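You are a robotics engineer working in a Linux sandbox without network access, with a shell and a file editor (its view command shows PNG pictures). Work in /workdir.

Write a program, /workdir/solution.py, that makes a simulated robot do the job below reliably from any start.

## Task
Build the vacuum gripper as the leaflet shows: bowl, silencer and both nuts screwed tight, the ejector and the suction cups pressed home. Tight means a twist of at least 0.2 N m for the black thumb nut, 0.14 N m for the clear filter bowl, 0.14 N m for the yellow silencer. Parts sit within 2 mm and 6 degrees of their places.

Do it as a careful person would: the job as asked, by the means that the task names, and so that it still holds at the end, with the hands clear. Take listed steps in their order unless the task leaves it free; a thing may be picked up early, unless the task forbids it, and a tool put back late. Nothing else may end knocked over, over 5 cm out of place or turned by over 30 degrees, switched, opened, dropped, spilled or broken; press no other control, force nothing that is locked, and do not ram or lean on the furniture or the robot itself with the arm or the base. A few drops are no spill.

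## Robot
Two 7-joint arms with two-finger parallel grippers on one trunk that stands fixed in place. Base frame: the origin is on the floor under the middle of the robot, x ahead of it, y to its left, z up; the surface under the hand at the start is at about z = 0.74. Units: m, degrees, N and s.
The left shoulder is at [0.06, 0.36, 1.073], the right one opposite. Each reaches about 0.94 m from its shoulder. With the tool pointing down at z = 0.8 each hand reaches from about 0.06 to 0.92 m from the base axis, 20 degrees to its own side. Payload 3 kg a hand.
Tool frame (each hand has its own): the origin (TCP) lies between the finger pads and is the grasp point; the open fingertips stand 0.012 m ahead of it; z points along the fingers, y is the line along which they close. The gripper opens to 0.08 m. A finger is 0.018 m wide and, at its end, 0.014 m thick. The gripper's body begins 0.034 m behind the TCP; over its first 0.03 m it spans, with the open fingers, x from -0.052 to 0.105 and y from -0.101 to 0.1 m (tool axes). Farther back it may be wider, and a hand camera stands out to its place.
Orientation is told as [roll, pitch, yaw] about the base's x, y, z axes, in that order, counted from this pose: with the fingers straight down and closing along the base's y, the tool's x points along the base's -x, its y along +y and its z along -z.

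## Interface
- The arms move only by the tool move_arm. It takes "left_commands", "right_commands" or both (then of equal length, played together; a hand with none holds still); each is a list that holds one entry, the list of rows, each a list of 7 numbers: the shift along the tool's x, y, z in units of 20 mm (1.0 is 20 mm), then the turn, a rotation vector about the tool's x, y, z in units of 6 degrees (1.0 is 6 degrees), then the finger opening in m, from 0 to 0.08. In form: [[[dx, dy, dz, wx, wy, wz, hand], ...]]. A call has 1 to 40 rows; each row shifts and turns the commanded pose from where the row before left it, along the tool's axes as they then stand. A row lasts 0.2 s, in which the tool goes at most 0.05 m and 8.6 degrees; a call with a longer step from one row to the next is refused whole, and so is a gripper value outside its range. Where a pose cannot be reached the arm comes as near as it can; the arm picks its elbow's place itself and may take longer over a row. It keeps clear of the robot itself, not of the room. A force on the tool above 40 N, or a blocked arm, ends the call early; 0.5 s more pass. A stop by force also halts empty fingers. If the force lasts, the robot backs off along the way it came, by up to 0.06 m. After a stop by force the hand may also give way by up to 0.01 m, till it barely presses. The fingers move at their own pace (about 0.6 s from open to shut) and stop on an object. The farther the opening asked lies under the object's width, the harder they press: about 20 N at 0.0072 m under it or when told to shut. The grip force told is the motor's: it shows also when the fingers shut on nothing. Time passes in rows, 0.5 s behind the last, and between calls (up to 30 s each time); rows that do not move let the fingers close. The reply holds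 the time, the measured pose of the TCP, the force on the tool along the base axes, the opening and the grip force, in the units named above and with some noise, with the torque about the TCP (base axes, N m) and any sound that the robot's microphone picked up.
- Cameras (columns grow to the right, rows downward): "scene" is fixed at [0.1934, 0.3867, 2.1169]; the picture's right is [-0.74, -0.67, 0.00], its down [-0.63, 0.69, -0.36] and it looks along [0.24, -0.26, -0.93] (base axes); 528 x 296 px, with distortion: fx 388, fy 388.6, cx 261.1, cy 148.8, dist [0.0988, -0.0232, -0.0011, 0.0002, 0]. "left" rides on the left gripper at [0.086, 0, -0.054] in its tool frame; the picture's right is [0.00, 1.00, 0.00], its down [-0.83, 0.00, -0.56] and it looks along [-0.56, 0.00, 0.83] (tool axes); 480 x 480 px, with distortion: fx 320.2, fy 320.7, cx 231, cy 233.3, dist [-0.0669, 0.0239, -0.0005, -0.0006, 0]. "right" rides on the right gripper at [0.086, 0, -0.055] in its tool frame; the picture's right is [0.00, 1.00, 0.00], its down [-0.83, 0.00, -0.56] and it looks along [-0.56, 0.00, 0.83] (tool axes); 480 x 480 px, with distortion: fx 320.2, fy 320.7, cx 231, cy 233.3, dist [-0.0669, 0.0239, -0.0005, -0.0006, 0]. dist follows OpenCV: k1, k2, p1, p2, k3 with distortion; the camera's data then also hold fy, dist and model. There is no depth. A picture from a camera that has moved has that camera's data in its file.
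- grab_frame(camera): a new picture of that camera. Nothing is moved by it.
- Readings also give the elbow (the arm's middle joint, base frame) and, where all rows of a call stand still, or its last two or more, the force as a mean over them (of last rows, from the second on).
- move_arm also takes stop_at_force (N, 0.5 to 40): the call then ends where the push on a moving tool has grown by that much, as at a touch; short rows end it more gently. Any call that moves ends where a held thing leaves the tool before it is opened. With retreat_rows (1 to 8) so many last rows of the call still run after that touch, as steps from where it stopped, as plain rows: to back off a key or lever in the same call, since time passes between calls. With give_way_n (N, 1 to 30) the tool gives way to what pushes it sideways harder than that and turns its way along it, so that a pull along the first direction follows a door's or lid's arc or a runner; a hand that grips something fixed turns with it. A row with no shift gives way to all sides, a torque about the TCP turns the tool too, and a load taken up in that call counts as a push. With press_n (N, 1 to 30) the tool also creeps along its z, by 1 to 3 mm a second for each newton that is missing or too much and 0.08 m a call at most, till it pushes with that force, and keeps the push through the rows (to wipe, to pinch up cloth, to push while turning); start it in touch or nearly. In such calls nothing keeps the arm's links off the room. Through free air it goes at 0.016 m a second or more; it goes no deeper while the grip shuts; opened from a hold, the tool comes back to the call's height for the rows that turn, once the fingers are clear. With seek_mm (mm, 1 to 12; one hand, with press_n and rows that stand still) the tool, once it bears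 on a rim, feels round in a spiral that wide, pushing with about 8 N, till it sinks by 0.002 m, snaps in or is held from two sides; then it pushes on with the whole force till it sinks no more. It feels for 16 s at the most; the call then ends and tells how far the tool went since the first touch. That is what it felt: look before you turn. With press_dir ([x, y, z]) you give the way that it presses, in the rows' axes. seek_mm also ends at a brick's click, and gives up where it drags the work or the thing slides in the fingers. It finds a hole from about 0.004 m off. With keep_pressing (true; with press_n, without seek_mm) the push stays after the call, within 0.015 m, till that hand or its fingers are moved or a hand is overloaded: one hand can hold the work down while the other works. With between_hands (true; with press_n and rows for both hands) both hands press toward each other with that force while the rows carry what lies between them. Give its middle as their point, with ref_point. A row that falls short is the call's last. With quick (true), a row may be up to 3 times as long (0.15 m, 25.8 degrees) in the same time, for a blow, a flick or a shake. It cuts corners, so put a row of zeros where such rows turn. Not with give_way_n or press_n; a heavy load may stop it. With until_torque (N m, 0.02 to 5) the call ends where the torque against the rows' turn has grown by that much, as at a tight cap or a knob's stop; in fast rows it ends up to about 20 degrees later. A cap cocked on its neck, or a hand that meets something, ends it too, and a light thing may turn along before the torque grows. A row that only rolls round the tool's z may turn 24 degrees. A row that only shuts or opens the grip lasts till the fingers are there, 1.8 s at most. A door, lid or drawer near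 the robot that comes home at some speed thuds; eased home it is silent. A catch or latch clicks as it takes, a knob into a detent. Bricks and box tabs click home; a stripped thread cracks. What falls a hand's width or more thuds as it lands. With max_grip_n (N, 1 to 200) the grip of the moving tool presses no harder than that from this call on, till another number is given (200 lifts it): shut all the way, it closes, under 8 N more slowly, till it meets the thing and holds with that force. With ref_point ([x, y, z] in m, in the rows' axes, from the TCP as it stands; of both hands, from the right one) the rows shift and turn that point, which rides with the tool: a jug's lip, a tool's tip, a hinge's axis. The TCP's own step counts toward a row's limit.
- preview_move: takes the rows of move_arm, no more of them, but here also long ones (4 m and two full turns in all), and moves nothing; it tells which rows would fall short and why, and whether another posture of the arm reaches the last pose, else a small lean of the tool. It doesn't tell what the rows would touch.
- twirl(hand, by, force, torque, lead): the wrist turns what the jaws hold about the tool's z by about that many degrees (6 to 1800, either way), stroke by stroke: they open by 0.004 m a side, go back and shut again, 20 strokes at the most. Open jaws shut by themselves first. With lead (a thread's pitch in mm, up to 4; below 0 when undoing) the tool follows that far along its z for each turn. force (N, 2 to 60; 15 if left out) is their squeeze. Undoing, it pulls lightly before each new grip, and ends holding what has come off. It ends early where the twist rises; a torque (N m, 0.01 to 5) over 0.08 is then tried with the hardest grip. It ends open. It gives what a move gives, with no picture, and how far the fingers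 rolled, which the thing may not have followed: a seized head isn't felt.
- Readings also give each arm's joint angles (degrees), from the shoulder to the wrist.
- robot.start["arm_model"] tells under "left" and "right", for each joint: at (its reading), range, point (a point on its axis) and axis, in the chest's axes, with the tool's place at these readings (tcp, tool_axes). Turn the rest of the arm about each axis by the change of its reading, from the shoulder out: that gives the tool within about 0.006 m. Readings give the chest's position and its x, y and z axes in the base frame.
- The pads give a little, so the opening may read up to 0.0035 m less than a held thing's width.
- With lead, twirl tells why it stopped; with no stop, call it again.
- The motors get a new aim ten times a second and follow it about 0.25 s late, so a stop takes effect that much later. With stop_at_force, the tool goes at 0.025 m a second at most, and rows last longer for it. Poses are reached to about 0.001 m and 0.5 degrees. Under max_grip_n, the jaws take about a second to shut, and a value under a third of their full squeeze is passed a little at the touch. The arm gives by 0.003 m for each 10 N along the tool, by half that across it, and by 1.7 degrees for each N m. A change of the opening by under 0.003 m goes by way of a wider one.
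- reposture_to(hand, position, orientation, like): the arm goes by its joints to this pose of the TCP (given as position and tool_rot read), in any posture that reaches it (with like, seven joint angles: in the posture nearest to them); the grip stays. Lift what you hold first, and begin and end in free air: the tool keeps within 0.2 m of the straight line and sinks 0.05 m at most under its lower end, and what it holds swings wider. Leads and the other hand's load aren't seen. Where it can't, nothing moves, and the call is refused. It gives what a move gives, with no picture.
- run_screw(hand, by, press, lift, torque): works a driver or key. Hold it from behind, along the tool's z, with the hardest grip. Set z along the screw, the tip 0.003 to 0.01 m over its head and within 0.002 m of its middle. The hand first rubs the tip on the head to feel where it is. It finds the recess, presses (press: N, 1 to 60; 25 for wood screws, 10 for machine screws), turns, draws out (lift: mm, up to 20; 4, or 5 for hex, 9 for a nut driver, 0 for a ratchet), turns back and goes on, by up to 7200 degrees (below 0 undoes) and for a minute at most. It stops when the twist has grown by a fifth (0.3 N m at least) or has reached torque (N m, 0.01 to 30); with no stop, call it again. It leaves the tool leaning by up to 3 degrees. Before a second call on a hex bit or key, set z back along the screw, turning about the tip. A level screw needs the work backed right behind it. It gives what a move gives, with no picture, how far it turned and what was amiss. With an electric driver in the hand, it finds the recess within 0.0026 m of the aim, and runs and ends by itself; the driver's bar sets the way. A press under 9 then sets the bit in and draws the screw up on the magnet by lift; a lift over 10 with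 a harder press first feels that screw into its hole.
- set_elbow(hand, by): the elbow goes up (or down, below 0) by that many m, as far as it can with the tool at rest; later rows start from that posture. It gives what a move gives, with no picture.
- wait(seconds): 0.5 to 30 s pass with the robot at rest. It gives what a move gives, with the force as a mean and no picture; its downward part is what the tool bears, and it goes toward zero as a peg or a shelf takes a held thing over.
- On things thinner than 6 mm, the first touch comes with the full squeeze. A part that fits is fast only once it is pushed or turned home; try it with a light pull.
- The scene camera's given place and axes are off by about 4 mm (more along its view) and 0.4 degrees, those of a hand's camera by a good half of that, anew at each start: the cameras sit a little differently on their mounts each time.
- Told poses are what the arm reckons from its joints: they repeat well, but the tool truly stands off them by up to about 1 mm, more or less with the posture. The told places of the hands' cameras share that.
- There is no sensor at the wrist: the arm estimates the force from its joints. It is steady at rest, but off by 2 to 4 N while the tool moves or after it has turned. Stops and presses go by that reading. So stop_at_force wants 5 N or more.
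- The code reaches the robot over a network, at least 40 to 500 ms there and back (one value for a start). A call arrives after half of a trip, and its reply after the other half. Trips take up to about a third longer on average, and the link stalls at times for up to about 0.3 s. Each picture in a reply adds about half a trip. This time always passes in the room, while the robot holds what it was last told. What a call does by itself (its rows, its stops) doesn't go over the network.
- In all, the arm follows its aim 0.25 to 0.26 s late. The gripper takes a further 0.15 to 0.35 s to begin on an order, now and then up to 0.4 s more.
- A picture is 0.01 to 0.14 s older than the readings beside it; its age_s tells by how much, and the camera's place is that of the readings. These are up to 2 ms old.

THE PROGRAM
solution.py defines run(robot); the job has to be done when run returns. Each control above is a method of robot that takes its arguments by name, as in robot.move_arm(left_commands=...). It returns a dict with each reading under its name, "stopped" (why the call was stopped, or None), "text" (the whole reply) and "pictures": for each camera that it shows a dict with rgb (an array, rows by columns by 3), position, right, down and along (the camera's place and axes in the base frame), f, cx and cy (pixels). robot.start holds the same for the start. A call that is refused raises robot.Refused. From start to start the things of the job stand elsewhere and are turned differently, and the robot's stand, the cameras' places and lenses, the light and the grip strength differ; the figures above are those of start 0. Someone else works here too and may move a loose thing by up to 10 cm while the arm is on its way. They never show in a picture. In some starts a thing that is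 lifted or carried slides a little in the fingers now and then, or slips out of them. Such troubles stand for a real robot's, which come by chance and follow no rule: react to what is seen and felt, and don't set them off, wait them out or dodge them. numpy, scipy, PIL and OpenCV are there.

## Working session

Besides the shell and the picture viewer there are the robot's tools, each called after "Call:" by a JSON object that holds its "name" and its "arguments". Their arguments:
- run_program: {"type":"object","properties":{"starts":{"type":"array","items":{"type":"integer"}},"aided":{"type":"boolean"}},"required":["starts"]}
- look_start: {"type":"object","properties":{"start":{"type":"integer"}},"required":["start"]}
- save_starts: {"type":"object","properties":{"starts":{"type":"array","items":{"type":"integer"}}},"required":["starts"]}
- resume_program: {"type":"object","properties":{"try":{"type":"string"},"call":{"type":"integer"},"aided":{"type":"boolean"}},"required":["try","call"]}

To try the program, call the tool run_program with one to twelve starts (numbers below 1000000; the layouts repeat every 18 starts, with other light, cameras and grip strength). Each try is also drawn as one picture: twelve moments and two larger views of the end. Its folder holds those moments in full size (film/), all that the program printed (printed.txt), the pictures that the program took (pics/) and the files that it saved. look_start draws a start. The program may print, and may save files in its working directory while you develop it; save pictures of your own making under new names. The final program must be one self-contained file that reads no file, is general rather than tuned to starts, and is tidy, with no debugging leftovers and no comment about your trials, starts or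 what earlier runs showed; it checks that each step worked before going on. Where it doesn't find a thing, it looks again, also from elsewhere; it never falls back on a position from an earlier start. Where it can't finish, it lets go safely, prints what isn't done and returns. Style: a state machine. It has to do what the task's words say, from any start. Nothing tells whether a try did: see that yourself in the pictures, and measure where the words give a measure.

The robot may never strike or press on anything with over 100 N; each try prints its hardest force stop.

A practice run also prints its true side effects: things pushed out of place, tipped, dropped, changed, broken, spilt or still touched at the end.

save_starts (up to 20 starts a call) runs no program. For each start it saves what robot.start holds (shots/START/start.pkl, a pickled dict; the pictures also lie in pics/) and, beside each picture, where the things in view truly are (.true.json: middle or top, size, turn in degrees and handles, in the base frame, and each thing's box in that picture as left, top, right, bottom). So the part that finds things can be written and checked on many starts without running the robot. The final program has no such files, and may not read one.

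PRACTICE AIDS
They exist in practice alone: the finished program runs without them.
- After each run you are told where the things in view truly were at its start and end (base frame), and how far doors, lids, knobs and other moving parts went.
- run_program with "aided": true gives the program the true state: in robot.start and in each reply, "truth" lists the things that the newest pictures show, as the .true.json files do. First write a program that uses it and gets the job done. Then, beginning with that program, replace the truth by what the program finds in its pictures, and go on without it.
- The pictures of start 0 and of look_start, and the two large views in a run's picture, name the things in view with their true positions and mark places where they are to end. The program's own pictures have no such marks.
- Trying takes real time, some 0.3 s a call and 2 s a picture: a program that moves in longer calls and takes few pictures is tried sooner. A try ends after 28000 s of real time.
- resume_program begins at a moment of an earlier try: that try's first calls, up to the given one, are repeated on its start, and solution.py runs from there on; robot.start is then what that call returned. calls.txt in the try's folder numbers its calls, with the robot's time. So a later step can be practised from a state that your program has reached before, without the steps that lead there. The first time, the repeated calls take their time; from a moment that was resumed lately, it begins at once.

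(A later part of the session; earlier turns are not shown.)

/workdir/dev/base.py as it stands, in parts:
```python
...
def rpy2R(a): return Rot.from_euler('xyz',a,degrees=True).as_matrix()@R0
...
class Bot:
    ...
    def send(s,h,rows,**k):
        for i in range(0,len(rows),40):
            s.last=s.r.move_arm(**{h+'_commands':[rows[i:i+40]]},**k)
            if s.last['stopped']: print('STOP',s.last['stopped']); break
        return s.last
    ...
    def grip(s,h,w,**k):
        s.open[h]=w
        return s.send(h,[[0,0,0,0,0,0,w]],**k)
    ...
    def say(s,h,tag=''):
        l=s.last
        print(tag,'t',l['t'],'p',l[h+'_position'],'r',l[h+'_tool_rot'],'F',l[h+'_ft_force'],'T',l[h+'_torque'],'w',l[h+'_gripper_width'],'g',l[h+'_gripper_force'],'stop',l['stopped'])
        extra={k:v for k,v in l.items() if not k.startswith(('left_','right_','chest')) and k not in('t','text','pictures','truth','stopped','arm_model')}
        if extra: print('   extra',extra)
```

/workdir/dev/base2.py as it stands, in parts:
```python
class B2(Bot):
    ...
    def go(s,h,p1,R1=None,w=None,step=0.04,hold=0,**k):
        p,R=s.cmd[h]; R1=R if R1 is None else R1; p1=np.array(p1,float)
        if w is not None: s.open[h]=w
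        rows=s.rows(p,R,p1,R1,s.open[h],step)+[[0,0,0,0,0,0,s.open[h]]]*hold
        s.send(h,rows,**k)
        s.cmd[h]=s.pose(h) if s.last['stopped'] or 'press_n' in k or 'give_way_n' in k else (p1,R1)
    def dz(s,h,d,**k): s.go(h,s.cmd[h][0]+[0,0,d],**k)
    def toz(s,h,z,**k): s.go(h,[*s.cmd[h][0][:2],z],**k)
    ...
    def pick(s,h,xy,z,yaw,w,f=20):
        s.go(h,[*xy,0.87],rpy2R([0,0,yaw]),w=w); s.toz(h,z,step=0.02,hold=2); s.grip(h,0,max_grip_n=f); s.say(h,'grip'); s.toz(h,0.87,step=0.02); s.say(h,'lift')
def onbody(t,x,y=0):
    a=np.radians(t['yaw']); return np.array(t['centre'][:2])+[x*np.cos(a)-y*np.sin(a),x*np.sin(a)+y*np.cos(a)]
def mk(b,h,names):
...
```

View /workdir/start0/pics/000_scene.png

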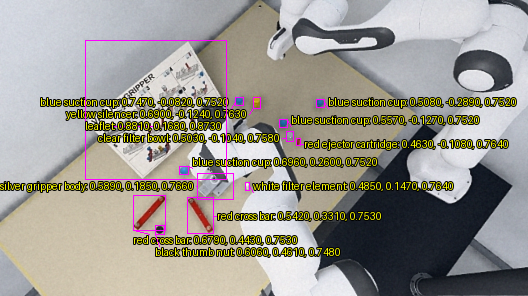

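```bash
cd /workdir && ls runs/003_start0 runs/009_start0 && cat dev/mont.py && python -c "
import pickle,sys
sys.path.insert(0,'dev')
import numpy as np,cv2
ims=[pickle.load(open(f'runs/003_start0/leaf{i}.pkl','rb'))['rgb'] for i in range(10)]
ims=[np.ascontiguousarray(i[::-1,::-1]) for i in ims]
cv2.imwrite('view/a.png',cv2.resize(ims[0],None,fx=2,fy=2,interpolation=cv2.INTER_CUBIC)[:,:,::-1])
cv2.imwrite('view/b.png',np.vstack([np.hstack(ims[1+3*i:4+3*i]) for i in range(3)])[:,:,::-1])
"; tail -30 runs/009_start0/printed.txt | cut -c1-330
```

```text
runs/003_start0:
bar0.pkl
bar1.pkl
bar2.pkl
body0.pkl
body1.pkl
body2.pkl
body3.pkl
body4.pkl
bowl0.pkl
bowl1.pkl
bowl2.pkl
calls.txt
cup0.pkl
cup1.pkl
cup2.pkl
ej0.pkl
ej1.pkl
ej2.pkl
film
film.png
filt0.pkl
filt1.pkl
filt2.pkl
leaf0.pkl
leaf1.pkl
leaf2.pkl
leaf3.pkl
leaf4.pkl
leaf5.pkl
leaf6.pkl
leaf7.pkl
leaf8.pkl
leaf9.pkl
nut0.pkl
nut1.pkl
nut2.pkl
pics
printed.txt
sil0.pkl
sil1.pkl
sil2.pkl
solution.py

runs/009_start0:
calls.txt
film
film.png
pics
printed.txt
solution.py
import cv2, numpy as np, sys
def mont(ims, cols, out, scale=1.0):
    ims=[cv2.imread(i) if isinstance(i,str) else i for i in ims]
    h=max(i.shape[0] for i in ims); w=max(i.shape[1] for i in ims)
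    rows=(len(ims)+cols-1)//cols
    M=np.zeros((rows*h,cols*w,3),np.uint8)
    for k,i in enumerate(ims):
        M[(k//cols)*h:(k//cols)*h+i.shape[0],(k%cols)*w:(k%cols)*w+i.shape[1]]=i
    if scale!=1: M=cv2.resize(M,None,fx=scale,fy=scale,interpolation=cv2.INTER_CUBIC if scale>1 else cv2.INTER_AREA)
    cv2.imwrite(out,M)
if __name__=='__main__':
    mont(sys.argv[4:],int(sys.argv[2]),sys.argv[1],float(sys.argv[3]))
STOP stopped in row 6 (left hand): the force on the tool changed by as much as was asked; the commanded pose now lies on the row's line, as far along as the tool got
in 53.7 [586.3 260.7 808.1] [0.0, 0.0, 30.4] F [-0.3, -2.4, 1.8] T [0.24, -0.05, 0.14] 0.024 19.9 | body [0.589, 0.185, 0.766] y-89 t0 bar [0.588, 0.261, 0.783] y91 t0 nut [0.588, 0.262, 0.8] y142 t0 stopped in row 6 (left hand): the force on the tool changed by as much as was asked; the c 
roll 160  55.9 [587.1 261.7 807.8] [0.1, 0.1, -130.2] F [0.1, -0.8, 9.1] T [0.55, -0.35, 0.34] 0.024 19.7 | body [0.588, 0.184, 0.766] y-89 t0 bar [0.587, 0.26, 0.783] y91 t0 nut [0.586, 0.26, 0.8] y-19 t1  
roll -160  59.4 [586.3 261.5 807.4] [-0.4, -0.1, 30.6] F [0.4, -1.3, 2.4] T [0.23, -0.07, -0.06] 0.034 0.1 | body [0.588, 0.184, 0.766] y-89 t0 bar [0.587, 0.26, 0.783] y91 t0 nut [0.587, 0.26, 0.794] y-18 t0  
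roll 160  63.0 [586. 261. 807.] [0.1, 0.0, -130.0] F [-1.4, -0.2, 9.3] T [0.37, -0.4, 0.3] 0.0238 20.0 | body [0.588, 0.185, 0.766] y-88 t0 bar [0.587, 0.261, 0.783] y92 t0 nut [0.586, 0.261, 0.794] y-176 t0  
roll -160  66.5 [587.2 261.9 806.6] [-0.2, 0.0, 30.7] F [-0.4, -0.3, 2.8] T [0.08, -0.2, 0.1] 0.0338 0.0 | body [0.588, 0.185, 0.766] y-88 t0 bar [0.587, 0.261, 0.783] y92 t0 nut [0.586, 0.261, 0.794] y-176 t0  
roll 160  70.0 [586.2 261.3 805.9] [0.0, -0.2, -129.8] F [0.5, -0.4, 5.6] T [0.31, -0.45, 0.32] 0.0243 20.1 | body [0.588, 0.185, 0.766] y-88 t0 bar [0.587, 0.261, 0.783] y92 t0 nut [0.586, 0.261, 0.793] y24 t0  
roll -160  73.5 [586.7 261.6 805.8] [-0.3, 0.1, 30.6] F [-2.0, -1.9, 3.6] T [0.18, -0.22, 0.17] 0.0343 0.1 | body [0.588, 0.185, 0.766] y-88 t0 bar [0.587, 0.261, 0.783] y92 t0 nut [0.586, 0.261, 0.793] y24 t0  
roll 160  77.1 [586.3 261.3 805.4] [0.0, 0.0, -130.0] F [-0.8, -1.5, 8.9] T [0.78, -0.34, 0.42] 0.0243 19.9 | body [0.588, 0.185, 0.766] y-88 t0 bar [0.586, 0.261, 0.783] y92 t0 nut [0.586, 0.261, 0.793] y-136 t0  
roll -160  80.6 [586.8 261.8 804.9] [-0.3, 0.0, 30.8] F [2.0, -1.6, 1.8] T [0.34, 0.17, -0.01] 0.0343 0.1 | body [0.588, 0.185, 0.766] y-88 t0 bar [0.586, 0.261, 0.783] y92 t0 nut [0.586, 0.261, 0.793] y-136 t0  
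roll 160  84.0 [586.2 261.  804.5] [-0.1, -0.1, -129.9] F [-1.0, 0.7, 7.0] T [0.34, -0.33, 0.4] 0.0238 19.8 | body [0.588, 0.185, 0.766] y-89 t0 bar [0.587, 0.261, 0.783] y92 t0 nut [0.587, 0.261, 0.792] y64 t0  
roll -160  87.7 [586.7 261.7 803.9] [-0.4, 0.1, 30.5] F [0.1, 0.9, 3.7] T [-0.1, 0.02, 0.06] 0.0338 0.1 | body [0.588, 0.185, 0.766] y-89 t0 bar [0.587, 0.261, 0.783] y92 t0 nut [0.587, 0.261, 0.792] y64 t0  
roll 160  91.2 [586.2 261.5 803.4] [0.1, -0.1, -130.1] F [0.6, -1.3, 7.3] T [0.55, -0.2, 0.25] 0.0243 20.3 | body [0.588, 0.185, 0.766] y-88 t0 bar [0.586, 0.261, 0.783] y92 t0 nut [0.586, 0.261, 0.792] y-96 t0  
roll -160  94.7 [586.7 261.5 803.1] [-0.1, 0.2, 30.9] F [-1.6, -1.3, 3.8] T [-0.03, -0.36, -0.06] 0.0343 0.1 | body [0.588, 0.185, 0.766] y-88 t0 bar [0.586, 0.261, 0.783] y92 t0 nut [0.586, 0.261, 0.792] y-96 t0  
roll 160  98.2 [586.3 261.1 802.7] [-0.1, -0.2, -129.7] F [-1.4, -1.0, 7.6] T [0.53, -0.26, 0.33] 0.0243 20.1 | body [0.588, 0.185, 0.766] y-89 t0 bar [0.587, 0.261, 0.783] y91 t0 nut [0.587, 0.261, 0.791] y104 t0  
roll -160  101.7 [586.6 261.6 802. ] [-0.3, -0.1, 30.4] F [-0.5, -2.8, 2.7] T [0.28, -0.31, -0.02] 0.0343 0.1 | body [0.588, 0.185, 0.766] y-89 t0 bar [0.587, 0.261, 0.783] y91 t0 nut [0.587, 0.261, 0.791] y104 t0  
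roll 160  105.2 [586.4 261.5 801.7] [-0.1, -0.1, -129.7] F [-2.6, -0.4, 5.5] T [0.49, -0.6, 0.22] 0.0238 20.2 | body [0.588, 0.185, 0.766] y-89 t0 bar [0.586, 0.26, 0.783] y92 t0 nut [0.586, 0.261, 0.791] y-55 t0  
roll -160  108.9 [586.5 261.4 801.2] [-0.2, -0.1, 30.6] F [-1.3, -0.2, 3.0] T [-0.02, -0.32, 0.0] 0.0338 0.1 | body [0.588, 0.185, 0.766] y-89 t0 bar [0.586, 0.26, 0.783] y92 t0 nut [0.586, 0.261, 0.791] y-55 t0  
roll 160  112.4 [586.3 261.3 801. ] [0.0, -0.1, -129.7] F [-1.1, -1.7, 7.5] T [0.56, -0.25, 0.33] 0.0243 19.8 | body [0.588, 0.185, 0.766] y-89 t0 bar [0.587, 0.261, 0.783] y91 t0 nut [0.587, 0.261, 0.79] y145 t0  
roll -160  115.9 [586.4 261.7 800.6] [-0.3, -0.3, 30.5] F [-2.1, -0.9, 2.1] T [0.11, -0.34, -0.08] 0.0343 0.0 | body [0.588, 0.185, 0.766] y-89 t0 bar [0.587, 0.261, 0.783] y91 t0 nut [0.587, 0.261, 0.79] y145 t0  
roll 160  119.3 [586.2 261.4 800.2] [0.0, -0.1, -129.8] F [0.1, -1.2, 6.1] T [0.61, 0.03, 0.4] 0.0243 20.2 | body [0.588, 0.185, 0.766] y-89 t0 bar [0.586, 0.261, 0.783] y92 t0 nut [0.586, 0.261, 0.79] y-15 t0  
roll -160  122.8 [586.8 262.  799.7] [-0.1, 0.0, 30.8] F [0.2, -3.6, 1.8] T [0.42, -0.07, -0.17] 0.0343 0.0 | body [0.588, 0.185, 0.766] y-89 t0 bar [0.586, 0.261, 0.783] y92 t0 nut [0.586, 0.261, 0.79] y-15 t0  
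roll 160  126.3 [586.2 261.1 799.5] [0.0, 0.0, -130.0] F [-0.5, -1.9, 6.3] T [0.64, -0.35, 0.36] 0.0238 20.5 | body [0.588, 0.186, 0.766] y-89 t0 bar [0.587, 0.261, 0.783] y91 t0 nut [0.587, 0.262, 0.79] y-175 t0  
roll -160  129.8 [587.1 260.7 799.2] [0.0, 0.2, 30.8] F [0.2, -1.4, 2.9] T [0.13, 0.03, -0.1] 0.0338 0.0 | body [0.588, 0.186, 0.766] y-89 t0 bar [0.587, 0.261, 0.783] y91 t0 nut [0.587, 0.262, 0.79] y-175 t0  
roll 160  133.3 [586.6 261.2 798.8] [0.1, 0.1, -130.1] F [0.0, -3.1, 9.5] T [0.75, 0.08, 0.27] 0.0243 20.2 | body [0.587, 0.185, 0.766] y-89 t0 bar [0.587, 0.261, 0.783] y91 t0 nut [0.586, 0.261, 0.789] y25 t0  
roll -160  137.0 [586.7 261.9 798.3] [-0.1, 0.1, 30.7] F [-0.3, 0.0, 2.9] T [-0.08, -0.22, 0.05] 0.0343 0.1 | body [0.587, 0.185, 0.766] y-89 t0 bar [0.587, 0.261, 0.783] y91 t0 nut [0.586, 0.261, 0.789] y26 t0  
roll 160  140.5 [586.8 261.1 798. ] [-0.1, 0.0, -130.0] F [0.0, -1.5, 8.5] T [0.53, -0.18, 0.34] 0.0243 20.0 | body [0.588, 0.185, 0.766] y-90 t0 bar [0.588, 0.261, 0.783] y91 t0 nut [0.587, 0.261, 0.789] y-135 t0  
roll -160  144.1 [587.  261.7 798. ] [-0.1, -0.1, 30.4] F [-1.8, -1.7, 3.2] T [0.21, -0.24, -0.07] 0.0343 0.1 | body [0.588, 0.185, 0.766] y-90 t0 bar [0.588, 0.261, 0.783] y91 t0 nut [0.587, 0.261, 0.789] y-135 t0  
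roll 160  147.6 [586.1 261.3 797.5] [0.0, 0.0, -130.0] F [0.6, -0.6, 8.7] T [0.64, -0.07, 0.5] 0.0238 20.5 | body [0.587, 0.185, 0.766] y-89 t0 bar [0.587, 0.261, 0.783] y91 t0 nut [0.586, 0.261, 0.788] y65 t0  
roll -160  151.0 [586.1 260.8 796.9] [-0.3, 0.2, 30.4] F [-1.7, -1.4, 2.5] T [0.17, -0.25, 0.02] 0.0338 0.1 | body [0.587, 0.185, 0.766] y-89 t0 bar [0.587, 0.261, 0.783] y91 t0 nut [0.586, 0.261, 0.788] y65 t0  
```

View /workdir/view/b.png

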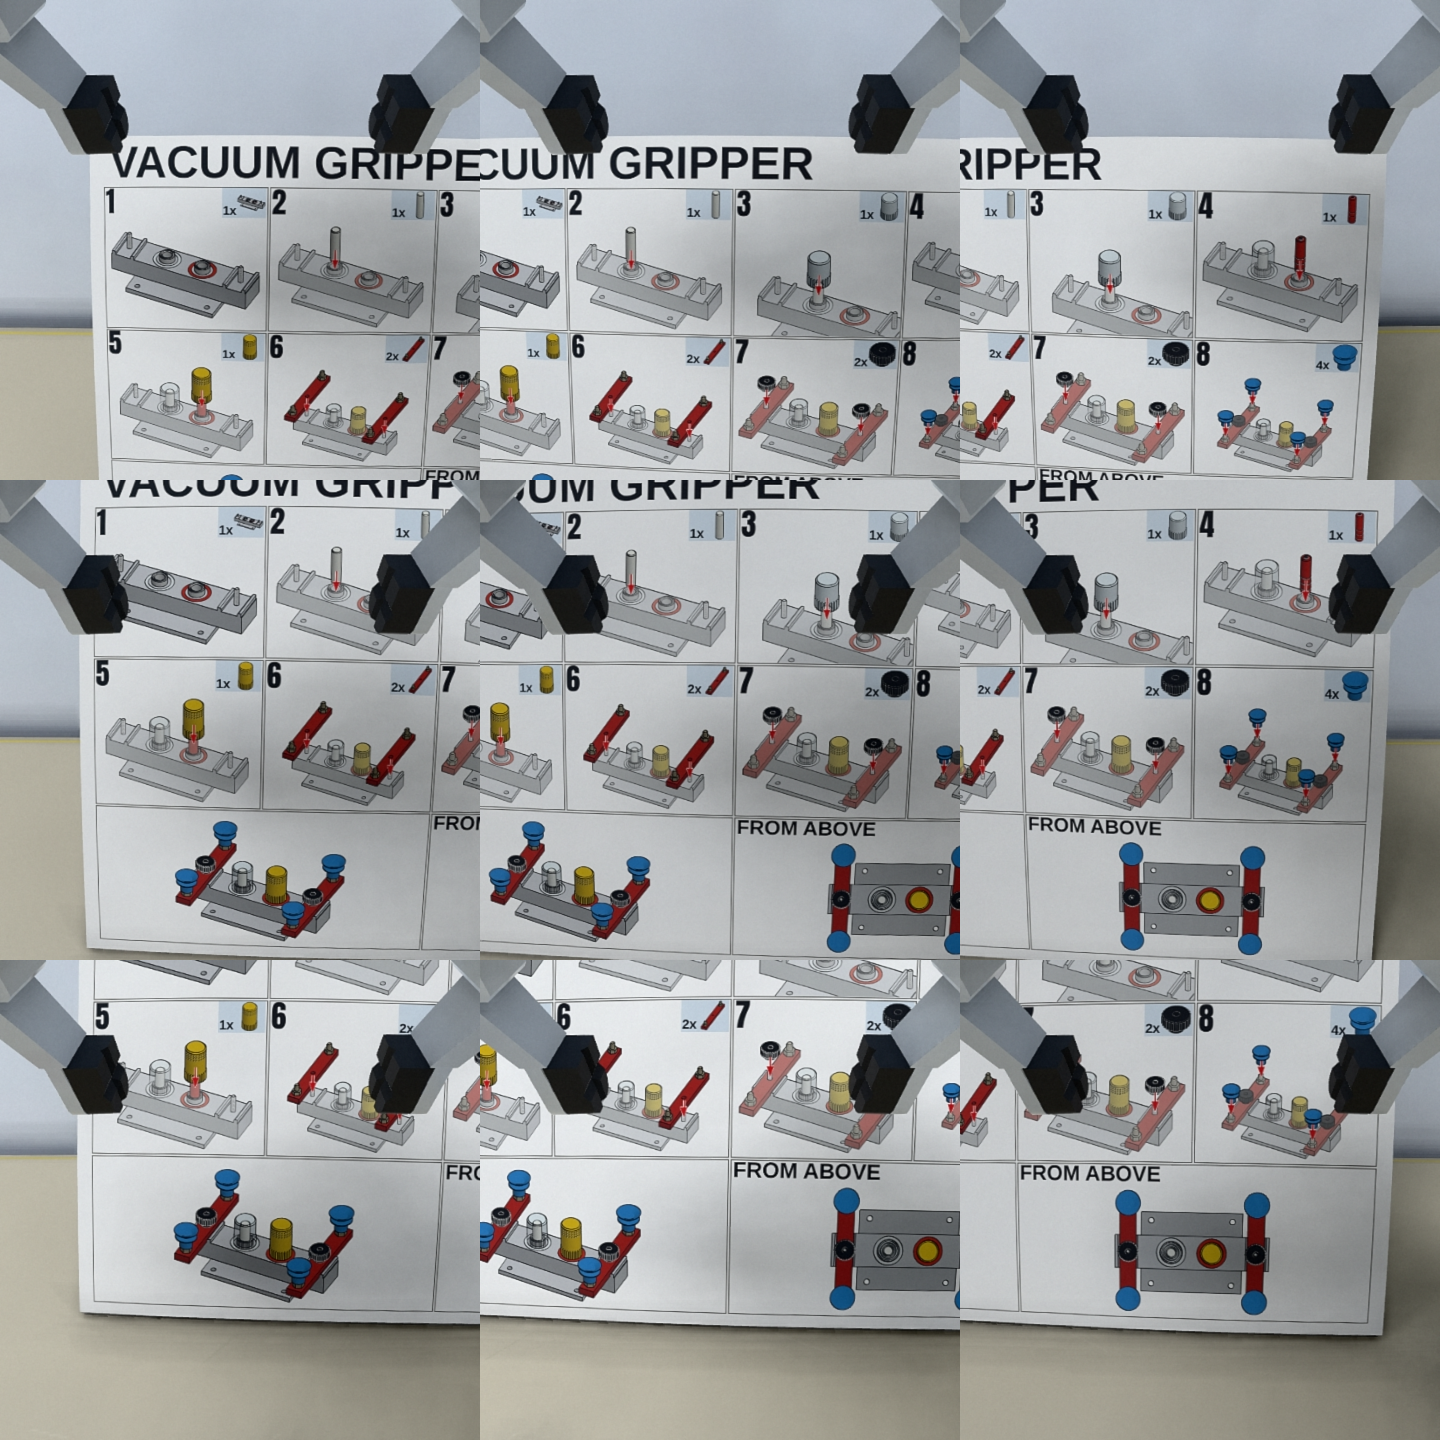

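```bash
cd /workdir && cat dev/base.py dev/base2.py > solution.py && cat >> solution.py <<'E'
def run(robot):
    b=B2(robot); h='left'; b.open[h]=0
    T=lambda n:[t for t in b.last['truth'] if n in t['name']]
    st,roll=mk(b,h,'body nut')
    body=T('body')[0]
    R=Rot.from_euler('x',40,degrees=True).as_matrix()@rpy2R([0,0,-90])
    p=np.array([*onbody(body,0.076),0.789])-R[:,2]*0.010
    b.go('right',p-R[:,2]*0.12,R,w=0.03); b.go('right',p,step=0.015,hold=2); b.grip('right',0); b.say('right')
    def line(tag):
        tz=[];fz=[]
        for i in range(4):
            b.last=robot.wait(seconds=1.0); tz.append(b.last['left_torque'][2])
        n=min(T('nut'),key=lambda t:-t['centre'][2]); l=b.last
        print(tag,l['left_tool_rot'][2],'j7',l['left_joint angles'][6],'nut',n['yaw'],n['centre'][2],'body',T('body')[0]['yaw'],'Tz',tz,round(np.mean(tz),2),'F',l['left_ft_force'],l['right_ft_force'])
    for s in range(3):
        for i in range(16):
            b.send(h,[[0,0,0,0,0,10/6,0]]); line('s%d %d'%(s,i))
        b.grip(h,0.034); b.send(h,[[0,0,0,0,0,-20/6,0.034]]*8); b.grip(h,0)
    print(b.last['text'])
E
```

```text
(no output)
```

Call:
{"name": "resume_program", "arguments": {"try": "009_start0", "call": 82, "aided": true}}

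```text
start 0: the program ran to its end; ended at 530 s after 252 calls; force stops 0; side effects: grip body is still touched; grip nut is still touched; picture: runs/010_start0/film.png
truly, at the start (base frame, m): silver gripper body middle [0.589, 0.185, 0.766], turned -89.0 degrees; red cross bar middle [0.542, 0.331, 0.753], turned 78.0 degrees; red cross bar middle [0.679, 0.443, 0.753], turned -176.0 degrees; white filter element middle [0.485, 0.147, 0.764], turned 67.0 degrees; black thumb nut middle [0.606, 0.461, 0.748], turned 112.0 degrees; blue suction cup middle [0.508, -0.289, 0.752], turned 179.0 degrees; blue suction cup middle [0.696, 0.26, 0.752], turned -85.0 degrees; blue suction cup middle [0.747, -0.082, 0.752], turned 41.0 degrees; blue suction cup middle [0.557, -0.127, 0.752], turned -106.0 degrees; red ejector cartridge middle [0.463, -0.108, 0.764], turned 88.0 degrees; clear filter bowl middle [0.503, -0.104, 0.758], turned -110.0 degrees; yellow silencer middle [0.69, -0.124, 0.763], turned -147.0 degrees; black cartridge stand middle [0.555, -0.01, 0.749], turned -90.0 degrees; leaflet middle [0.881, 0.168, 0.873], turned -92.0 degrees
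truly, at the end (base frame, m): silver gripper body middle [0.587, 0.185, 0.766], turned -90.0 degrees; red cross bar middle [0.587, 0.261, 0.783], turned 90.0 degrees; red cross bar middle [0.588, 0.109, 0.783], turned -90.0 degrees; white filter element middle [0.485, 0.147, 0.764], turned 67.0 degrees; black thumb nut middle [0.587, 0.261, 0.788], turned -54.0 degrees; blue suction cup middle [0.696, 0.26, 0.752], turned -85.0 degrees; blue suction cup middle [0.747, -0.082, 0.752], turned 41.0 degrees; red ejector cartridge middle [0.463, -0.108, 0.764], turned 88.0 degrees; yellow silencer middle [0.69, -0.124, 0.763], turned -147.0 degrees; black cartridge stand middle [0.555, -0.01, 0.749], turned -90.0 degrees; leaflet middle [0.881, 0.168, 0.873], turned -92.0 degrees
 -2.4, 4.6] [-1.6, -0.1, 6.3]
s2 2 0.2 j7 12.0 nut -52.0 0.788 body -90.0 Tz [0.11, 0.08, 0.03, 0.06] 0.07 F [-0.1, -3.4, 3.4] [-1.8, -0.9, 6.3]
s2 3 -9.4 j7 3.7 nut -52.0 0.788 body -90.0 Tz [0.2, 0.26, 0.17, 0.19] 0.2 F [-0.1, -1.2, 5.2] [-2.2, -2.3, 7.3]
s2 4 -19.9 j7 -5.1 nut -52.0 0.788 body -90.0 Tz [0.19, 0.23, 0.09, 0.25] 0.19 F [-1.4, 1.0, 4.6] [-2.0, -3.3, 5.2]
s2 5 -30.0 j7 -13.9 nut -53.0 0.788 body -90.0 Tz [0.24, 0.35, 0.23, 0.06] 0.22 F [-1.8, 1.6, 5.8] [-2.3, -3.9, 5.2]
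s2 6 -39.7 j7 -22.1 nut -53.0 0.788 body -90.0 Tz [0.57, 0.57, 0.38, 0.44] 0.49 F [0.7, 3.3, 5.1] [-3.8, -5.1, 4.7]
s2 7 -49.8 j7 -30.8 nut -53.0 0.788 body -90.0 Tz [0.25, 0.29, 0.2, 0.08] 0.2 F [-1.5, 2.9, 7.9] [-2.3, -4.0, 4.0]
s2 8 -59.7 j7 -39.1 nut -53.0 0.788 body -90.0 Tz [0.18, 0.21, 0.25, 0.03] 0.17 F [0.5, 0.7, 6.5] [-2.4, -3.9, 4.2]
s2 9 -69.5 j7 -48.0 nut -53.0 0.788 body -90.0 Tz [0.53, 0.55, 0.56, 0.59] 0.56 F [1.6, -2.6, 4.9] [-4.6, -2.2, 6.2]
s2 10 -79.6 j7 -56.5 nut -53.0 0.788 body -90.0 Tz [0.42, 0.45, 0.42, 0.4] 0.42 F [-0.7, 2.2, 5.4] [-2.0, -3.6, 4.6]
s2 11 -89.9 j7 -65.3 nut -53.0 0.788 body -90.0 Tz [0.2, 0.21, 0.2, 0.17] 0.2 F [-1.0, -1.1, 6.9] [-1.4, -3.0, 5.4]
s2 12 -99.7 j7 -73.6 nut -53.0 0.788 body -90.0 Tz [0.33, 0.4, 0.43, 0.52] 0.42 F [1.5, -3.2, 5.1] [-2.0, -3.2, 6.2]
s2 13 -109.7 j7 -82.1 nut -53.0 0.788 body -89.0 Tz [0.53, 0.4, 0.32, 0.47] 0.43 F [0.5, -1.3, 6.2] [-3.3, -2.4, 6.6]
s2 14 -119.7 j7 -90.8 nut -53.0 0.788 body -89.0 Tz [0.56, 0.45, 0.5, 0.52] 0.51 F [-0.1, -2.4, 7.7] [-1.1, -1.9, 5.6]
s2 15 -129.5 j7 -99.2 nut -54.0 0.788 body -90.0 Tz [0.44, 0.47, 0.59, 0.36] 0.46 F [-0.2, -2.4, 9.4] [-3.4, -3.1, 5.7]
t: 529.7
left_position: [0.5869, 0.2609, 0.797]
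left_tool_rot: [-0.4, 0.2, 30.1]
left_ft_force: [-0.6, -2.1, 3.0]
left_mean force: [-0.6, -1.4, 3.33]
left_torque: [0.43, -0.1, 0.08]
left_gripper_width: 0.0243
left_gripper_force: 20.1
left_joint angles: [14.8, 26.4, -3.8, 129.3, 5.1, 24.3, 36.9]
left_elbow: [0.268, 0.3101, 1.319]
right_position: [0.5878, 0.1028, 0.7972]
right_tool_rot: [0.0, 40.0, -90.0]
right_ft_force: [-2.2, -2.3, 4.7]
right_mean force: [-2.59, -2.64, 5.34]
right_torque: [-0.43, 0.09, -0.06]
right_gripper_width: 0.0054
right_gripper_force: 19.7
right_joint angles: [24.0, 45.9, 17.4, 100.2, 61.5, 22.8, 68.5]
right_elbow: [0.307, -0.2229, 1.2361]
left joints allow a turn about the tool's z of: [290.0, -100.0]
chest position: [-0.0, -0.0002, 1.073]
chest axes: [[1.0, 0.0, 0.0], [0.0, 1.0, 0.0], [0.0, 0.0, 1.0]]
```

```bash
cd /workdir && head -34 runs/010_start0/printed.txt | cut -c1-200
```

```text
 t 159.3 p [0.5879, 0.1028, 0.7973] r [0.0, 40.0, -90.0] F [-1.0, -1.6, 4.9] T [-0.52, 0.26, -0.14] w 0.0054 g 20.0 stop None
   extra {"right joints allow a turn about the tool's z of": [50.0, -360.0]}
s0 0 20.4 j7 29.0 nut 56.0 0.788 body -89.0 Tz [0.09, 0.09, 0.12, 0.13] 0.11 F [-0.3, -0.9, 3.7] [-1.1, -2.3, 5.7]
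s0 1 10.1 j7 20.3 nut 46.0 0.788 body -89.0 Tz [0.02, -0.04, -0.04, -0.05] -0.03 F [0.0, -1.7, 3.6] [-0.7, -1.1, 5.1]
s0 2 0.3 j7 11.9 nut 36.0 0.788 body -89.0 Tz [0.22, 0.17, 0.16, 0.19] 0.18 F [0.6, -3.1, 3.8] [-0.4, -2.5, 5.2]
s0 3 -9.7 j7 3.3 nut 26.0 0.788 body -89.0 Tz [0.25, 0.23, 0.21, 0.2] 0.22 F [0.8, -1.6, 3.3] [-0.8, -2.4, 4.8]
s0 4 -19.7 j7 -5.2 nut 16.0 0.788 body -89.0 Tz [0.15, 0.16, 0.17, 0.16] 0.16 F [0.8, -6.1, 2.5] [-1.0, -1.4, 4.2]
s0 5 -29.6 j7 -13.7 nut 6.0 0.788 body -89.0 Tz [0.1, 0.14, 0.13, 0.11] 0.12 F [-0.4, -2.8, 4.7] [-1.3, -1.9, 4.3]
s0 6 -39.6 j7 -22.4 nut -4.0 0.788 body -89.0 Tz [0.26, 0.26, 0.26, 0.28] 0.26 F [0.5, -4.8, 4.5] [-1.3, -1.5, 4.7]
s0 7 -50.0 j7 -31.2 nut -14.0 0.788 body -89.0 Tz [0.28, 0.27, 0.26, 0.28] 0.27 F [-0.1, -2.0, 4.8] [-2.3, -1.3, 4.3]
s0 8 -59.8 j7 -39.7 nut -24.0 0.788 body -89.0 Tz [0.2, 0.22, 0.2, 0.22] 0.21 F [2.1, -3.7, 3.9] [-2.5, -0.6, 5.3]
s0 9 -69.7 j7 -47.7 nut -25.0 0.788 body -89.0 Tz [0.3, 0.28, 0.24, 0.18] 0.25 F [0.5, -2.3, 4.9] [-2.0, -0.4, 4.0]
s0 10 -79.8 j7 -56.6 nut -35.0 0.788 body -89.0 Tz [0.45, 0.57, 0.62, 0.51] 0.54 F [-0.4, -3.3, 6.5] [-1.6, 0.5, 5.3]
s0 11 -89.7 j7 -65.2 nut -43.0 0.788 body -89.0 Tz [0.38, 0.23, 0.23, 0.35] 0.3 F [-1.1, -2.4, 6.7] [-1.0, -1.0, 5.6]
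s0 12 -99.6 j7 -73.8 nut -47.0 0.788 body -90.0 Tz [0.45, 0.34, 0.44, 0.36] 0.4 F [1.3, -2.4, 5.2] [-0.9, -1.1, 6.3]
s0 13 -109.9 j7 -82.3 nut -47.0 0.788 body -89.0 Tz [0.33, 0.31, 0.39, 0.37] 0.35 F [-1.2, -0.5, 5.4] [-0.7, -2.8, 5.5]
s0 14 -119.5 j7 -90.6 nut -47.0 0.788 body -89.0 Tz [0.36, 0.38, 0.24, 0.18] 0.29 F [-2.5, -0.8, 6.9] [0.0, -0.9, 4.7]
s0 15 -129.6 j7 -99.4 nut -48.0 0.788 body -90.0 Tz [0.4, 0.38, 0.37, 0.25] 0.35 F [1.0, -1.4, 6.9] [-1.5, -3.1, 8.0]
s1 0 20.5 j7 29.0 nut -49.0 0.788 body -90.0 Tz [0.3, 0.36, 0.38, 0.34] 0.34 F [-0.7, -1.3, 1.9] [-1.5, -0.2, 6.0]
s1 1 10.4 j7 20.4 nut -49.0 0.788 body -90.0 Tz [0.22, 0.22, 0.29, 0.2] 0.23 F [0.7, -2.4, 2.6] [-1.9, -0.6, 8.0]
s1 2 0.0 j7 11.7 nut -49.0 0.788 body -90.0 Tz [0.07, -0.08, 0.0, 0.05] 0.01 F [-1.5, -0.3, 3.1] [-0.1, 0.9, 5.9]
s1 3 -9.7 j7 3.5 nut -49.0 0.788 body -90.0 Tz [0.29, 0.36, 0.24, 0.12] 0.25 F [0.2, -0.2, 2.3] [-0.4, -1.3, 6.6]
s1 4 -19.5 j7 -5.0 nut -49.0 0.788 body -90.0 Tz [0.12, 0.14, 0.19, 0.19] 0.16 F [1.2, -0.2, 2.4] [-1.0, -0.3, 6.5]
s1 5 -29.6 j7 -13.6 nut -49.0 0.788 body -90.0 Tz [0.23, 0.37, 0.32, 0.3] 0.3 F [-0.3, 1.2, 4.9] [-2.3, -1.7, 7.0]
s1 6 -39.5 j7 -22.1 nut -50.0 0.788 body -90.0 Tz [0.46, 0.48, 0.6, 0.36] 0.48 F [-2.1, 1.6, 5.7] [-3.0, -3.1, 3.7]
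s1 7 -49.7 j7 -30.8 nut -50.0 0.788 body -90.0 Tz [0.34, 0.28, 0.23, 0.2] 0.26 F [0.1, 3.0, 5.3] [-2.1, -3.3, 4.2]
s1 8 -60.0 j7 -39.4 nut -50.0 0.788 body -90.0 Tz [0.38, 0.25, 0.33, 0.26] 0.3 F [-0.3, 2.8, 5.4] [-1.5, -4.1, 5.1]
s1 9 -69.7 j7 -47.6 nut -50.0 0.788 body -89.0 Tz [0.41, 0.37, 0.27, 0.46] 0.38 F [-1.5, 0.6, 6.9] [0.0, -1.2, 5.3]
s1 10 -79.5 j7 -56.1 nut -50.0 0.788 body -89.0 Tz [0.44, 0.36, 0.36, 0.34] 0.38 F [-0.2, -0.4, 5.0] [-1.4, -2.1, 5.0]
s1 11 -90.0 j7 -65.1 nut -50.0 0.788 body -90.0 Tz [0.36, 0.18, 0.18, 0.07] 0.2 F [-3.6, 0.6, 6.8] [-0.4, -0.7, 4.6]
s1 12 -99.5 j7 -73.4 nut -51.0 0.788 body -90.0 Tz [0.52, 0.5, 0.53, 0.56] 0.53 F [-0.1, -2.7, 10.8] [-1.7, -0.9, 4.9]
s1 13 -109.6 j7 -82.2 nut -51.0 0.788 body -90.0 Tz [0.53, 0.35, 0.22, 0.31] 0.35 F [-4.8, -2.4, 8.8] [-1.1, -0.6, 5.3]
s1 14 -120.0 j7 -91.1 nut -51.0 0.788 body -90.0 Tz [0.54, 0.34, 0.36, 0.33] 0.39 F [-2.1, -1.7, 7.4] [-1.3, -1.3, 3.4]
s1 15 -129.6 j7 -99.3 nut -52.0 0.788 body -90.0 Tz [0.33, 0.35, 0.54, 0.53] 0.44 F [-0.3, -0.8, 10.6] [-2.9, -1.5, 2.9]
```

```bash
cd /workdir && cat dev/base.py dev/base2.py > solution.py && cat >> solution.py <<'E'
def run(robot):
    b=B2(robot); h='left'; b.open[h]=0
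    T=lambda n:[t for t in b.last['truth'] if n in t['name']]
    st,roll=mk(b,h,'body nut')
    body=T('body')[0]
    R=Rot.from_euler('x',40,degrees=True).as_matrix()@rpy2R([0,0,-90])
    p=np.array([*onbody(body,0.076),0.789])-R[:,2]*0.010
    b.go('right',p-R[:,2]*0.12,R,w=0.03); b.go('right',p+[0,0,0.001],step=0.015,hold=2); b.grip('right',0); b.say('right')
    up=list(R.T@np.array([0,0,0.001])/0.02)
    b.last=robot.move_arm(left_commands=[[[0,0,-0.05,0,0,0,0]]*4+[[0]*7]*2],right_commands=[[[*map(float,up),0,0,0,0]]*6])
    def line(tag):
        tz=[];F=[];tr=[];FL=[]
        for i in range(6):
            b.last=robot.wait(seconds=3.0); tz.append(b.last['left_torque'][2]); F.append(b.last['right_mean force']); tr.append(b.last['right_torque'][2]); FL.append(b.last['left_mean force'])
        n=min(T('nut'),key=lambda t:-t['centre'][2]); l=b.last
        F=np.mean(F,0); r=np.array(l['right_position'])-l['left_position']
        print(tag,l['left_tool_rot'][2],'nut',n['yaw'],n['centre'][2],'body',T('body')[0]['yaw'],T('body')[0]['foot_top_z'][0],'Tz',round(np.mean(tz),2),'FL',np.mean(FL,0).round(1),'FR',F.round(2),'TR',round(np.mean(tr),2),'T',round(np.mean(tr)+np.cross(r,F)[2],3))
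    line('up')
    b.send(h,[[0,0,0,0,0,10/6,0]]*7); line('70')
    for i in range(24):
        b.send(h,[[0,0,0,0,0,3/6,0]]); line('%d'%(i))
E
```

```text
(no output)
```

Call:
{"name": "resume_program", "arguments": {"try": "009_start0", "call": 82, "aided": true}}

```text
start 0: the program ran to its end; ended at 752 s after 185 calls; force stops 0; side effects: grip body is still touched; grip nut is still touched; picture: runs/011_start0/film.png
truly, at the start (base frame, m): silver gripper body middle [0.589, 0.185, 0.766], turned -89.0 degrees; red cross bar middle [0.542, 0.331, 0.753], turned 78.0 degrees; red cross bar middle [0.679, 0.443, 0.753], turned -176.0 degrees; white filter element middle [0.485, 0.147, 0.764], turned 67.0 degrees; black thumb nut middle [0.606, 0.461, 0.748], turned 112.0 degrees; blue suction cup middle [0.508, -0.289, 0.752], turned 179.0 degrees; blue suction cup middle [0.696, 0.26, 0.752], turned -85.0 degrees; blue suction cup middle [0.747, -0.082, 0.752], turned 41.0 degrees; blue suction cup middle [0.557, -0.127, 0.752], turned -106.0 degrees; red ejector cartridge middle [0.463, -0.108, 0.764], turned 88.0 degrees; clear filter bowl middle [0.503, -0.104, 0.758], turned -110.0 degrees; yellow silencer middle [0.69, -0.124, 0.763], turned -147.0 degrees; black cartridge stand middle [0.555, -0.01, 0.749], turned -90.0 degrees; leaflet middle [0.881, 0.168, 0.873], turned -92.0 degrees
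truly, at the end (base frame, m): silver gripper body middle [0.587, 0.185, 0.768], turned -89.0 degrees; red cross bar middle [0.587, 0.261, 0.784], turned 91.0 degrees; red cross bar middle [0.588, 0.11, 0.786], turned -89.0 degrees; white filter element middle [0.485, 0.147, 0.764], turned 67.0 degrees; black thumb nut middle [0.586, 0.262, 0.788], turned -49.0 degrees; blue suction cup middle [0.696, 0.26, 0.752], turned -85.0 degrees; blue suction cup middle [0.747, -0.082, 0.752], turned 41.0 degrees; red ejector cartridge middle [0.463, -0.108, 0.764], turned 88.0 degrees; black cartridge stand middle [0.555, -0.01, 0.749], turned -90.0 degrees; leaflet middle [0.881, 0.168, 0.873], turned -92.0 degrees
nut -9.0 0.79 body -89.0 0.741 Tz 0.33 FL [ 1.3 -4.7 -0. ] FR [-0.87  0.5  -0.11] TR 0.13 T -0.001
2 -48.8 nut -12.0 0.79 body -89.0 0.741 Tz 0.18 FL [ 0.1 -2.6 -0.3] FR [-0.18 -0.29  0.57] TR -0.03 T -0.057
3 -51.9 nut -14.0 0.79 body -89.0 0.74 Tz 0.25 FL [-0.3 -3.6  0.9] FR [0.06 1.18 1.34] TR 0.02 T 0.03
4 -54.6 nut -17.0 0.791 body -89.0 0.742 Tz 0.29 FL [-0.3 -2.9  0.6] FR [-0.29  1.45  1.72] TR 0.07 T 0.023
5 -57.6 nut -19.0 0.79 body -89.0 0.741 Tz 0.45 FL [-0.1 -2.2  0.8] FR [-1.69  0.46  0.28] TR -0.1 T -0.37
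6 -60.8 nut -19.0 0.79 body -89.0 0.742 Tz 0.24 FL [ 0.  -3.8  0.9] FR [-0.73  0.77  0.82] TR -0.08 T -0.192
7 -63.9 nut -20.0 0.79 body -89.0 0.741 Tz 0.21 FL [-0.6 -2.6  2.1] FR [-0.88 -0.26 -0.46] TR -0.09 T -0.232
8 -66.8 nut -22.0 0.79 body -89.0 0.741 Tz 0.22 FL [-1.4 -3.5  1.6] FR [-1.28  0.06 -1.16] TR -0.12 T -0.319
9 -69.7 nut -25.0 0.789 body -89.0 0.74 Tz 0.41 FL [ 0.3 -3.3  2.4] FR [-1.98  0.04  1.21] TR -0.11 T -0.419
10 -72.7 nut -28.0 0.789 body -89.0 0.74 Tz 0.26 FL [ 0.4 -2.4  2.4] FR [-1.46 -1.11  0.88] TR -0.05 T -0.285
11 -75.7 nut -31.0 0.79 body -89.0 0.741 Tz 0.27 FL [-0.4 -4.2  2.4] FR [-1.52  0.65  0.57] TR -0.02 T -0.259
12 -78.8 nut -34.0 0.789 body -89.0 0.74 Tz 0.47 FL [ 0.6 -3.9  1. ] FR [-0.99  0.02  0.74] TR 0.05 T -0.109
13 -81.7 nut -36.0 0.789 body -89.0 0.74 Tz 0.5 FL [ 0.1 -4.9  1.7] FR [-1.2  -1.08  0.74] TR -0.02 T -0.213
14 -84.7 nut -39.0 0.789 body -89.0 0.741 Tz 0.47 FL [-0.1 -5.4  3.3] FR [-1.96 -0.8   1.05] TR -0.1 T -0.415
15 -87.7 nut -41.0 0.79 body -89.0 0.741 Tz 0.37 FL [ 0.8 -4.6  0.2] FR [-3.07 -1.16  0.52] TR -0.13 T -0.618
16 -90.6 nut -44.0 0.789 body -89.0 0.741 Tz 0.45 FL [ 0.4 -1.7  2.3] FR [-2.17  0.15  0.07] TR -0.21 T -0.548
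17 -93.7 nut -46.0 0.789 body -89.0 0.74 Tz 0.39 FL [ 0.7 -1.6  1.5] FR [-2.57 -0.32  1.41] TR -0.26 T -0.668
18 -96.6 nut -47.0 0.79 body -90.0 0.741 Tz 0.42 FL [-1.5 -0.9  2.3] FR [-1.41 -2.09  0.27] TR -0.14 T -0.362
19 -99.6 nut -48.0 0.789 body -90.0 0.741 Tz 0.23 FL [-0.4 -0.9  1.9] FR [-1.17 -3.66  0.79] TR -0.08 T -0.266
20 -102.6 nut -48.0 0.789 body -90.0 0.741 Tz 0.49 FL [-1.2 -0.8  1.2] FR [ 0.2  -1.35  2.38] TR 0.02 T 0.046
21 -105.8 nut -49.0 0.789 body -90.0 0.74 Tz 0.57 FL [-1.4 -0.3  2.4] FR [ 0.32 -1.82  1.14] TR 0.03 T 0.083
22 -108.7 nut -49.0 0.789 body -90.0 0.741 Tz 0.49 FL [-1.3 -1.5  2.4] FR [-2.15 -0.41  1.51] TR -0.12 T -0.458
23 -111.6 nut -49.0 0.788 body -89.0 0.74 Tz 0.42 FL [0.2 0.3 1.8] FR [-1.53 -1.36  1.34] TR -0.05 T -0.295
```

```bash
cd /workdir && head -12 runs/011_start0/printed.txt | cut -c1-200
```

```text
 t 159.3 p [0.5877, 0.103, 0.7986] r [0.0, 40.0, -90.0] F [-0.8, -1.6, 5.2] T [-0.51, 0.29, -0.13] w 0.0054 g 20.0 stop None
   extra {"right joints allow a turn about the tool's z of": [50.0, -360.0]}
up 30.1 nut 66.0 0.791 body -89.0 0.742 Tz 0.01 FL [ 0.3 -1.5 -0.2] FR [ 0.14 -3.36 -0.71] TR -0.01 T 0.013
70 -39.8 nut -4.0 0.79 body -89.0 0.741 Tz 0.15 FL [-1.3 -2.8  1.5] FR [-1.37 -1.11 -1.54] TR 0.06 T -0.152
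0 -42.6 nut -6.0 0.791 body -89.0 0.742 Tz 0.14 FL [-0.5 -2.5 -1.1] FR [-1.59 -0.67  0.18] TR 0.11 T -0.138
1 -45.6 nut -9.0 0.79 body -89.0 0.741 Tz 0.33 FL [ 1.3 -4.7 -0. ] FR [-0.87  0.5  -0.11] TR 0.13 T -0.001
2 -48.8 nut -12.0 0.79 body -89.0 0.741 Tz 0.18 FL [ 0.1 -2.6 -0.3] FR [-0.18 -0.29  0.57] TR -0.03 T -0.057
3 -51.9 nut -14.0 0.79 body -89.0 0.74 Tz 0.25 FL [-0.3 -3.6  0.9] FR [0.06 1.18 1.34] TR 0.02 T 0.03
4 -54.6 nut -17.0 0.791 body -89.0 0.742 Tz 0.29 FL [-0.3 -2.9  0.6] FR [-0.29  1.45  1.72] TR 0.07 T 0.023
5 -57.6 nut -19.0 0.79 body -89.0 0.741 Tz 0.45 FL [-0.1 -2.2  0.8] FR [-1.69  0.46  0.28] TR -0.1 T -0.37
6 -60.8 nut -19.0 0.79 body -89.0 0.742 Tz 0.24 FL [ 0.  -3.8  0.9] FR [-0.73  0.77  0.82] TR -0.08 T -0.192
7 -63.9 nut -20.0 0.79 body -89.0 0.741 Tz 0.21 FL [-0.6 -2.6  2.1] FR [-0.88 -0.26 -0.46] TR -0.09 T -0.232
```

```bash
cd /workdir && cat dev/base.py dev/base2.py > solution.py && cat >> solution.py <<'E'
def run(robot):
    b=B2(robot); h='left'; b.open[h]=0
    T=lambda n:[t for t in b.last['truth'] if n in t['name']]
    st,roll=mk(b,h,'body nut')
    def line(tag):
        n=min(T('nut'),key=lambda t:-t['centre'][2]); l=b.last; B=T('body')[0]
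        print(tag,(np.array(l['left_position'])*1000).round(1),l['left_tool_rot'][2],'rel',n['yaw']-B['yaw']-89,'body',B['centre'],B['yaw'],B['tilt'],'Tz',l['left_torque'][2],'F',l['left_ft_force'],l['left_gripper_width'])
    def rl(deg,n=1):
        b.send(h,[[0,0,0,0,0,deg/n/6,b.open[h]]]*n); p,R=b.cmd[h]; b.cmd[h]=(p,R@Rot.from_euler('z',deg,degrees=True).as_matrix())
    rl(70,7); line('70')
    for i in range(5): rl(8,2); line('free')
    for d in (0.004,0.008,0.011):
        b.grip(h,0.034); n=min(T('nut'),key=lambda t:-t['centre'][2])
        b.go(h,[*n['centre'][:2],0.7995],rpy2R([0,0,0]),hold=2); b.grip(h,0); line('grip')
        u=np.array([0.06,0.36])-n['centre'][:2]; u/=np.linalg.norm(u)
        p0=b.cmd[h][0]
        b.go(h,p0+[*(u*d*0.38),-d],step=0.002); line('press %g'%d)
        for i in range(3): rl(8,2); line('  turn')
        b.go(h,p0,step=0.002)
    b.grip(h,0.04); b.toz(h,0.87)
    st,roll=mk(b,h,'body cup')
    b.pick(h,[0.696,0.26],0.757,0,0.045,f=200); st('lift')
    body=T('body')[0]
    b.go(h,[*onbody(body,-0.076,0.06),0.86],rpy2R([0,0,body['yaw']+90])); b.toz(h,0.82,step=0.01,hold=2); st('hover')
    for i in range(14): b.dz(h,-0.002); st('dn')
    b.dz(h,0.008); st('up'); b.grip(h,0.045); b.toz(h,0.87); st('out')
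E
```

```text
(no output)
```

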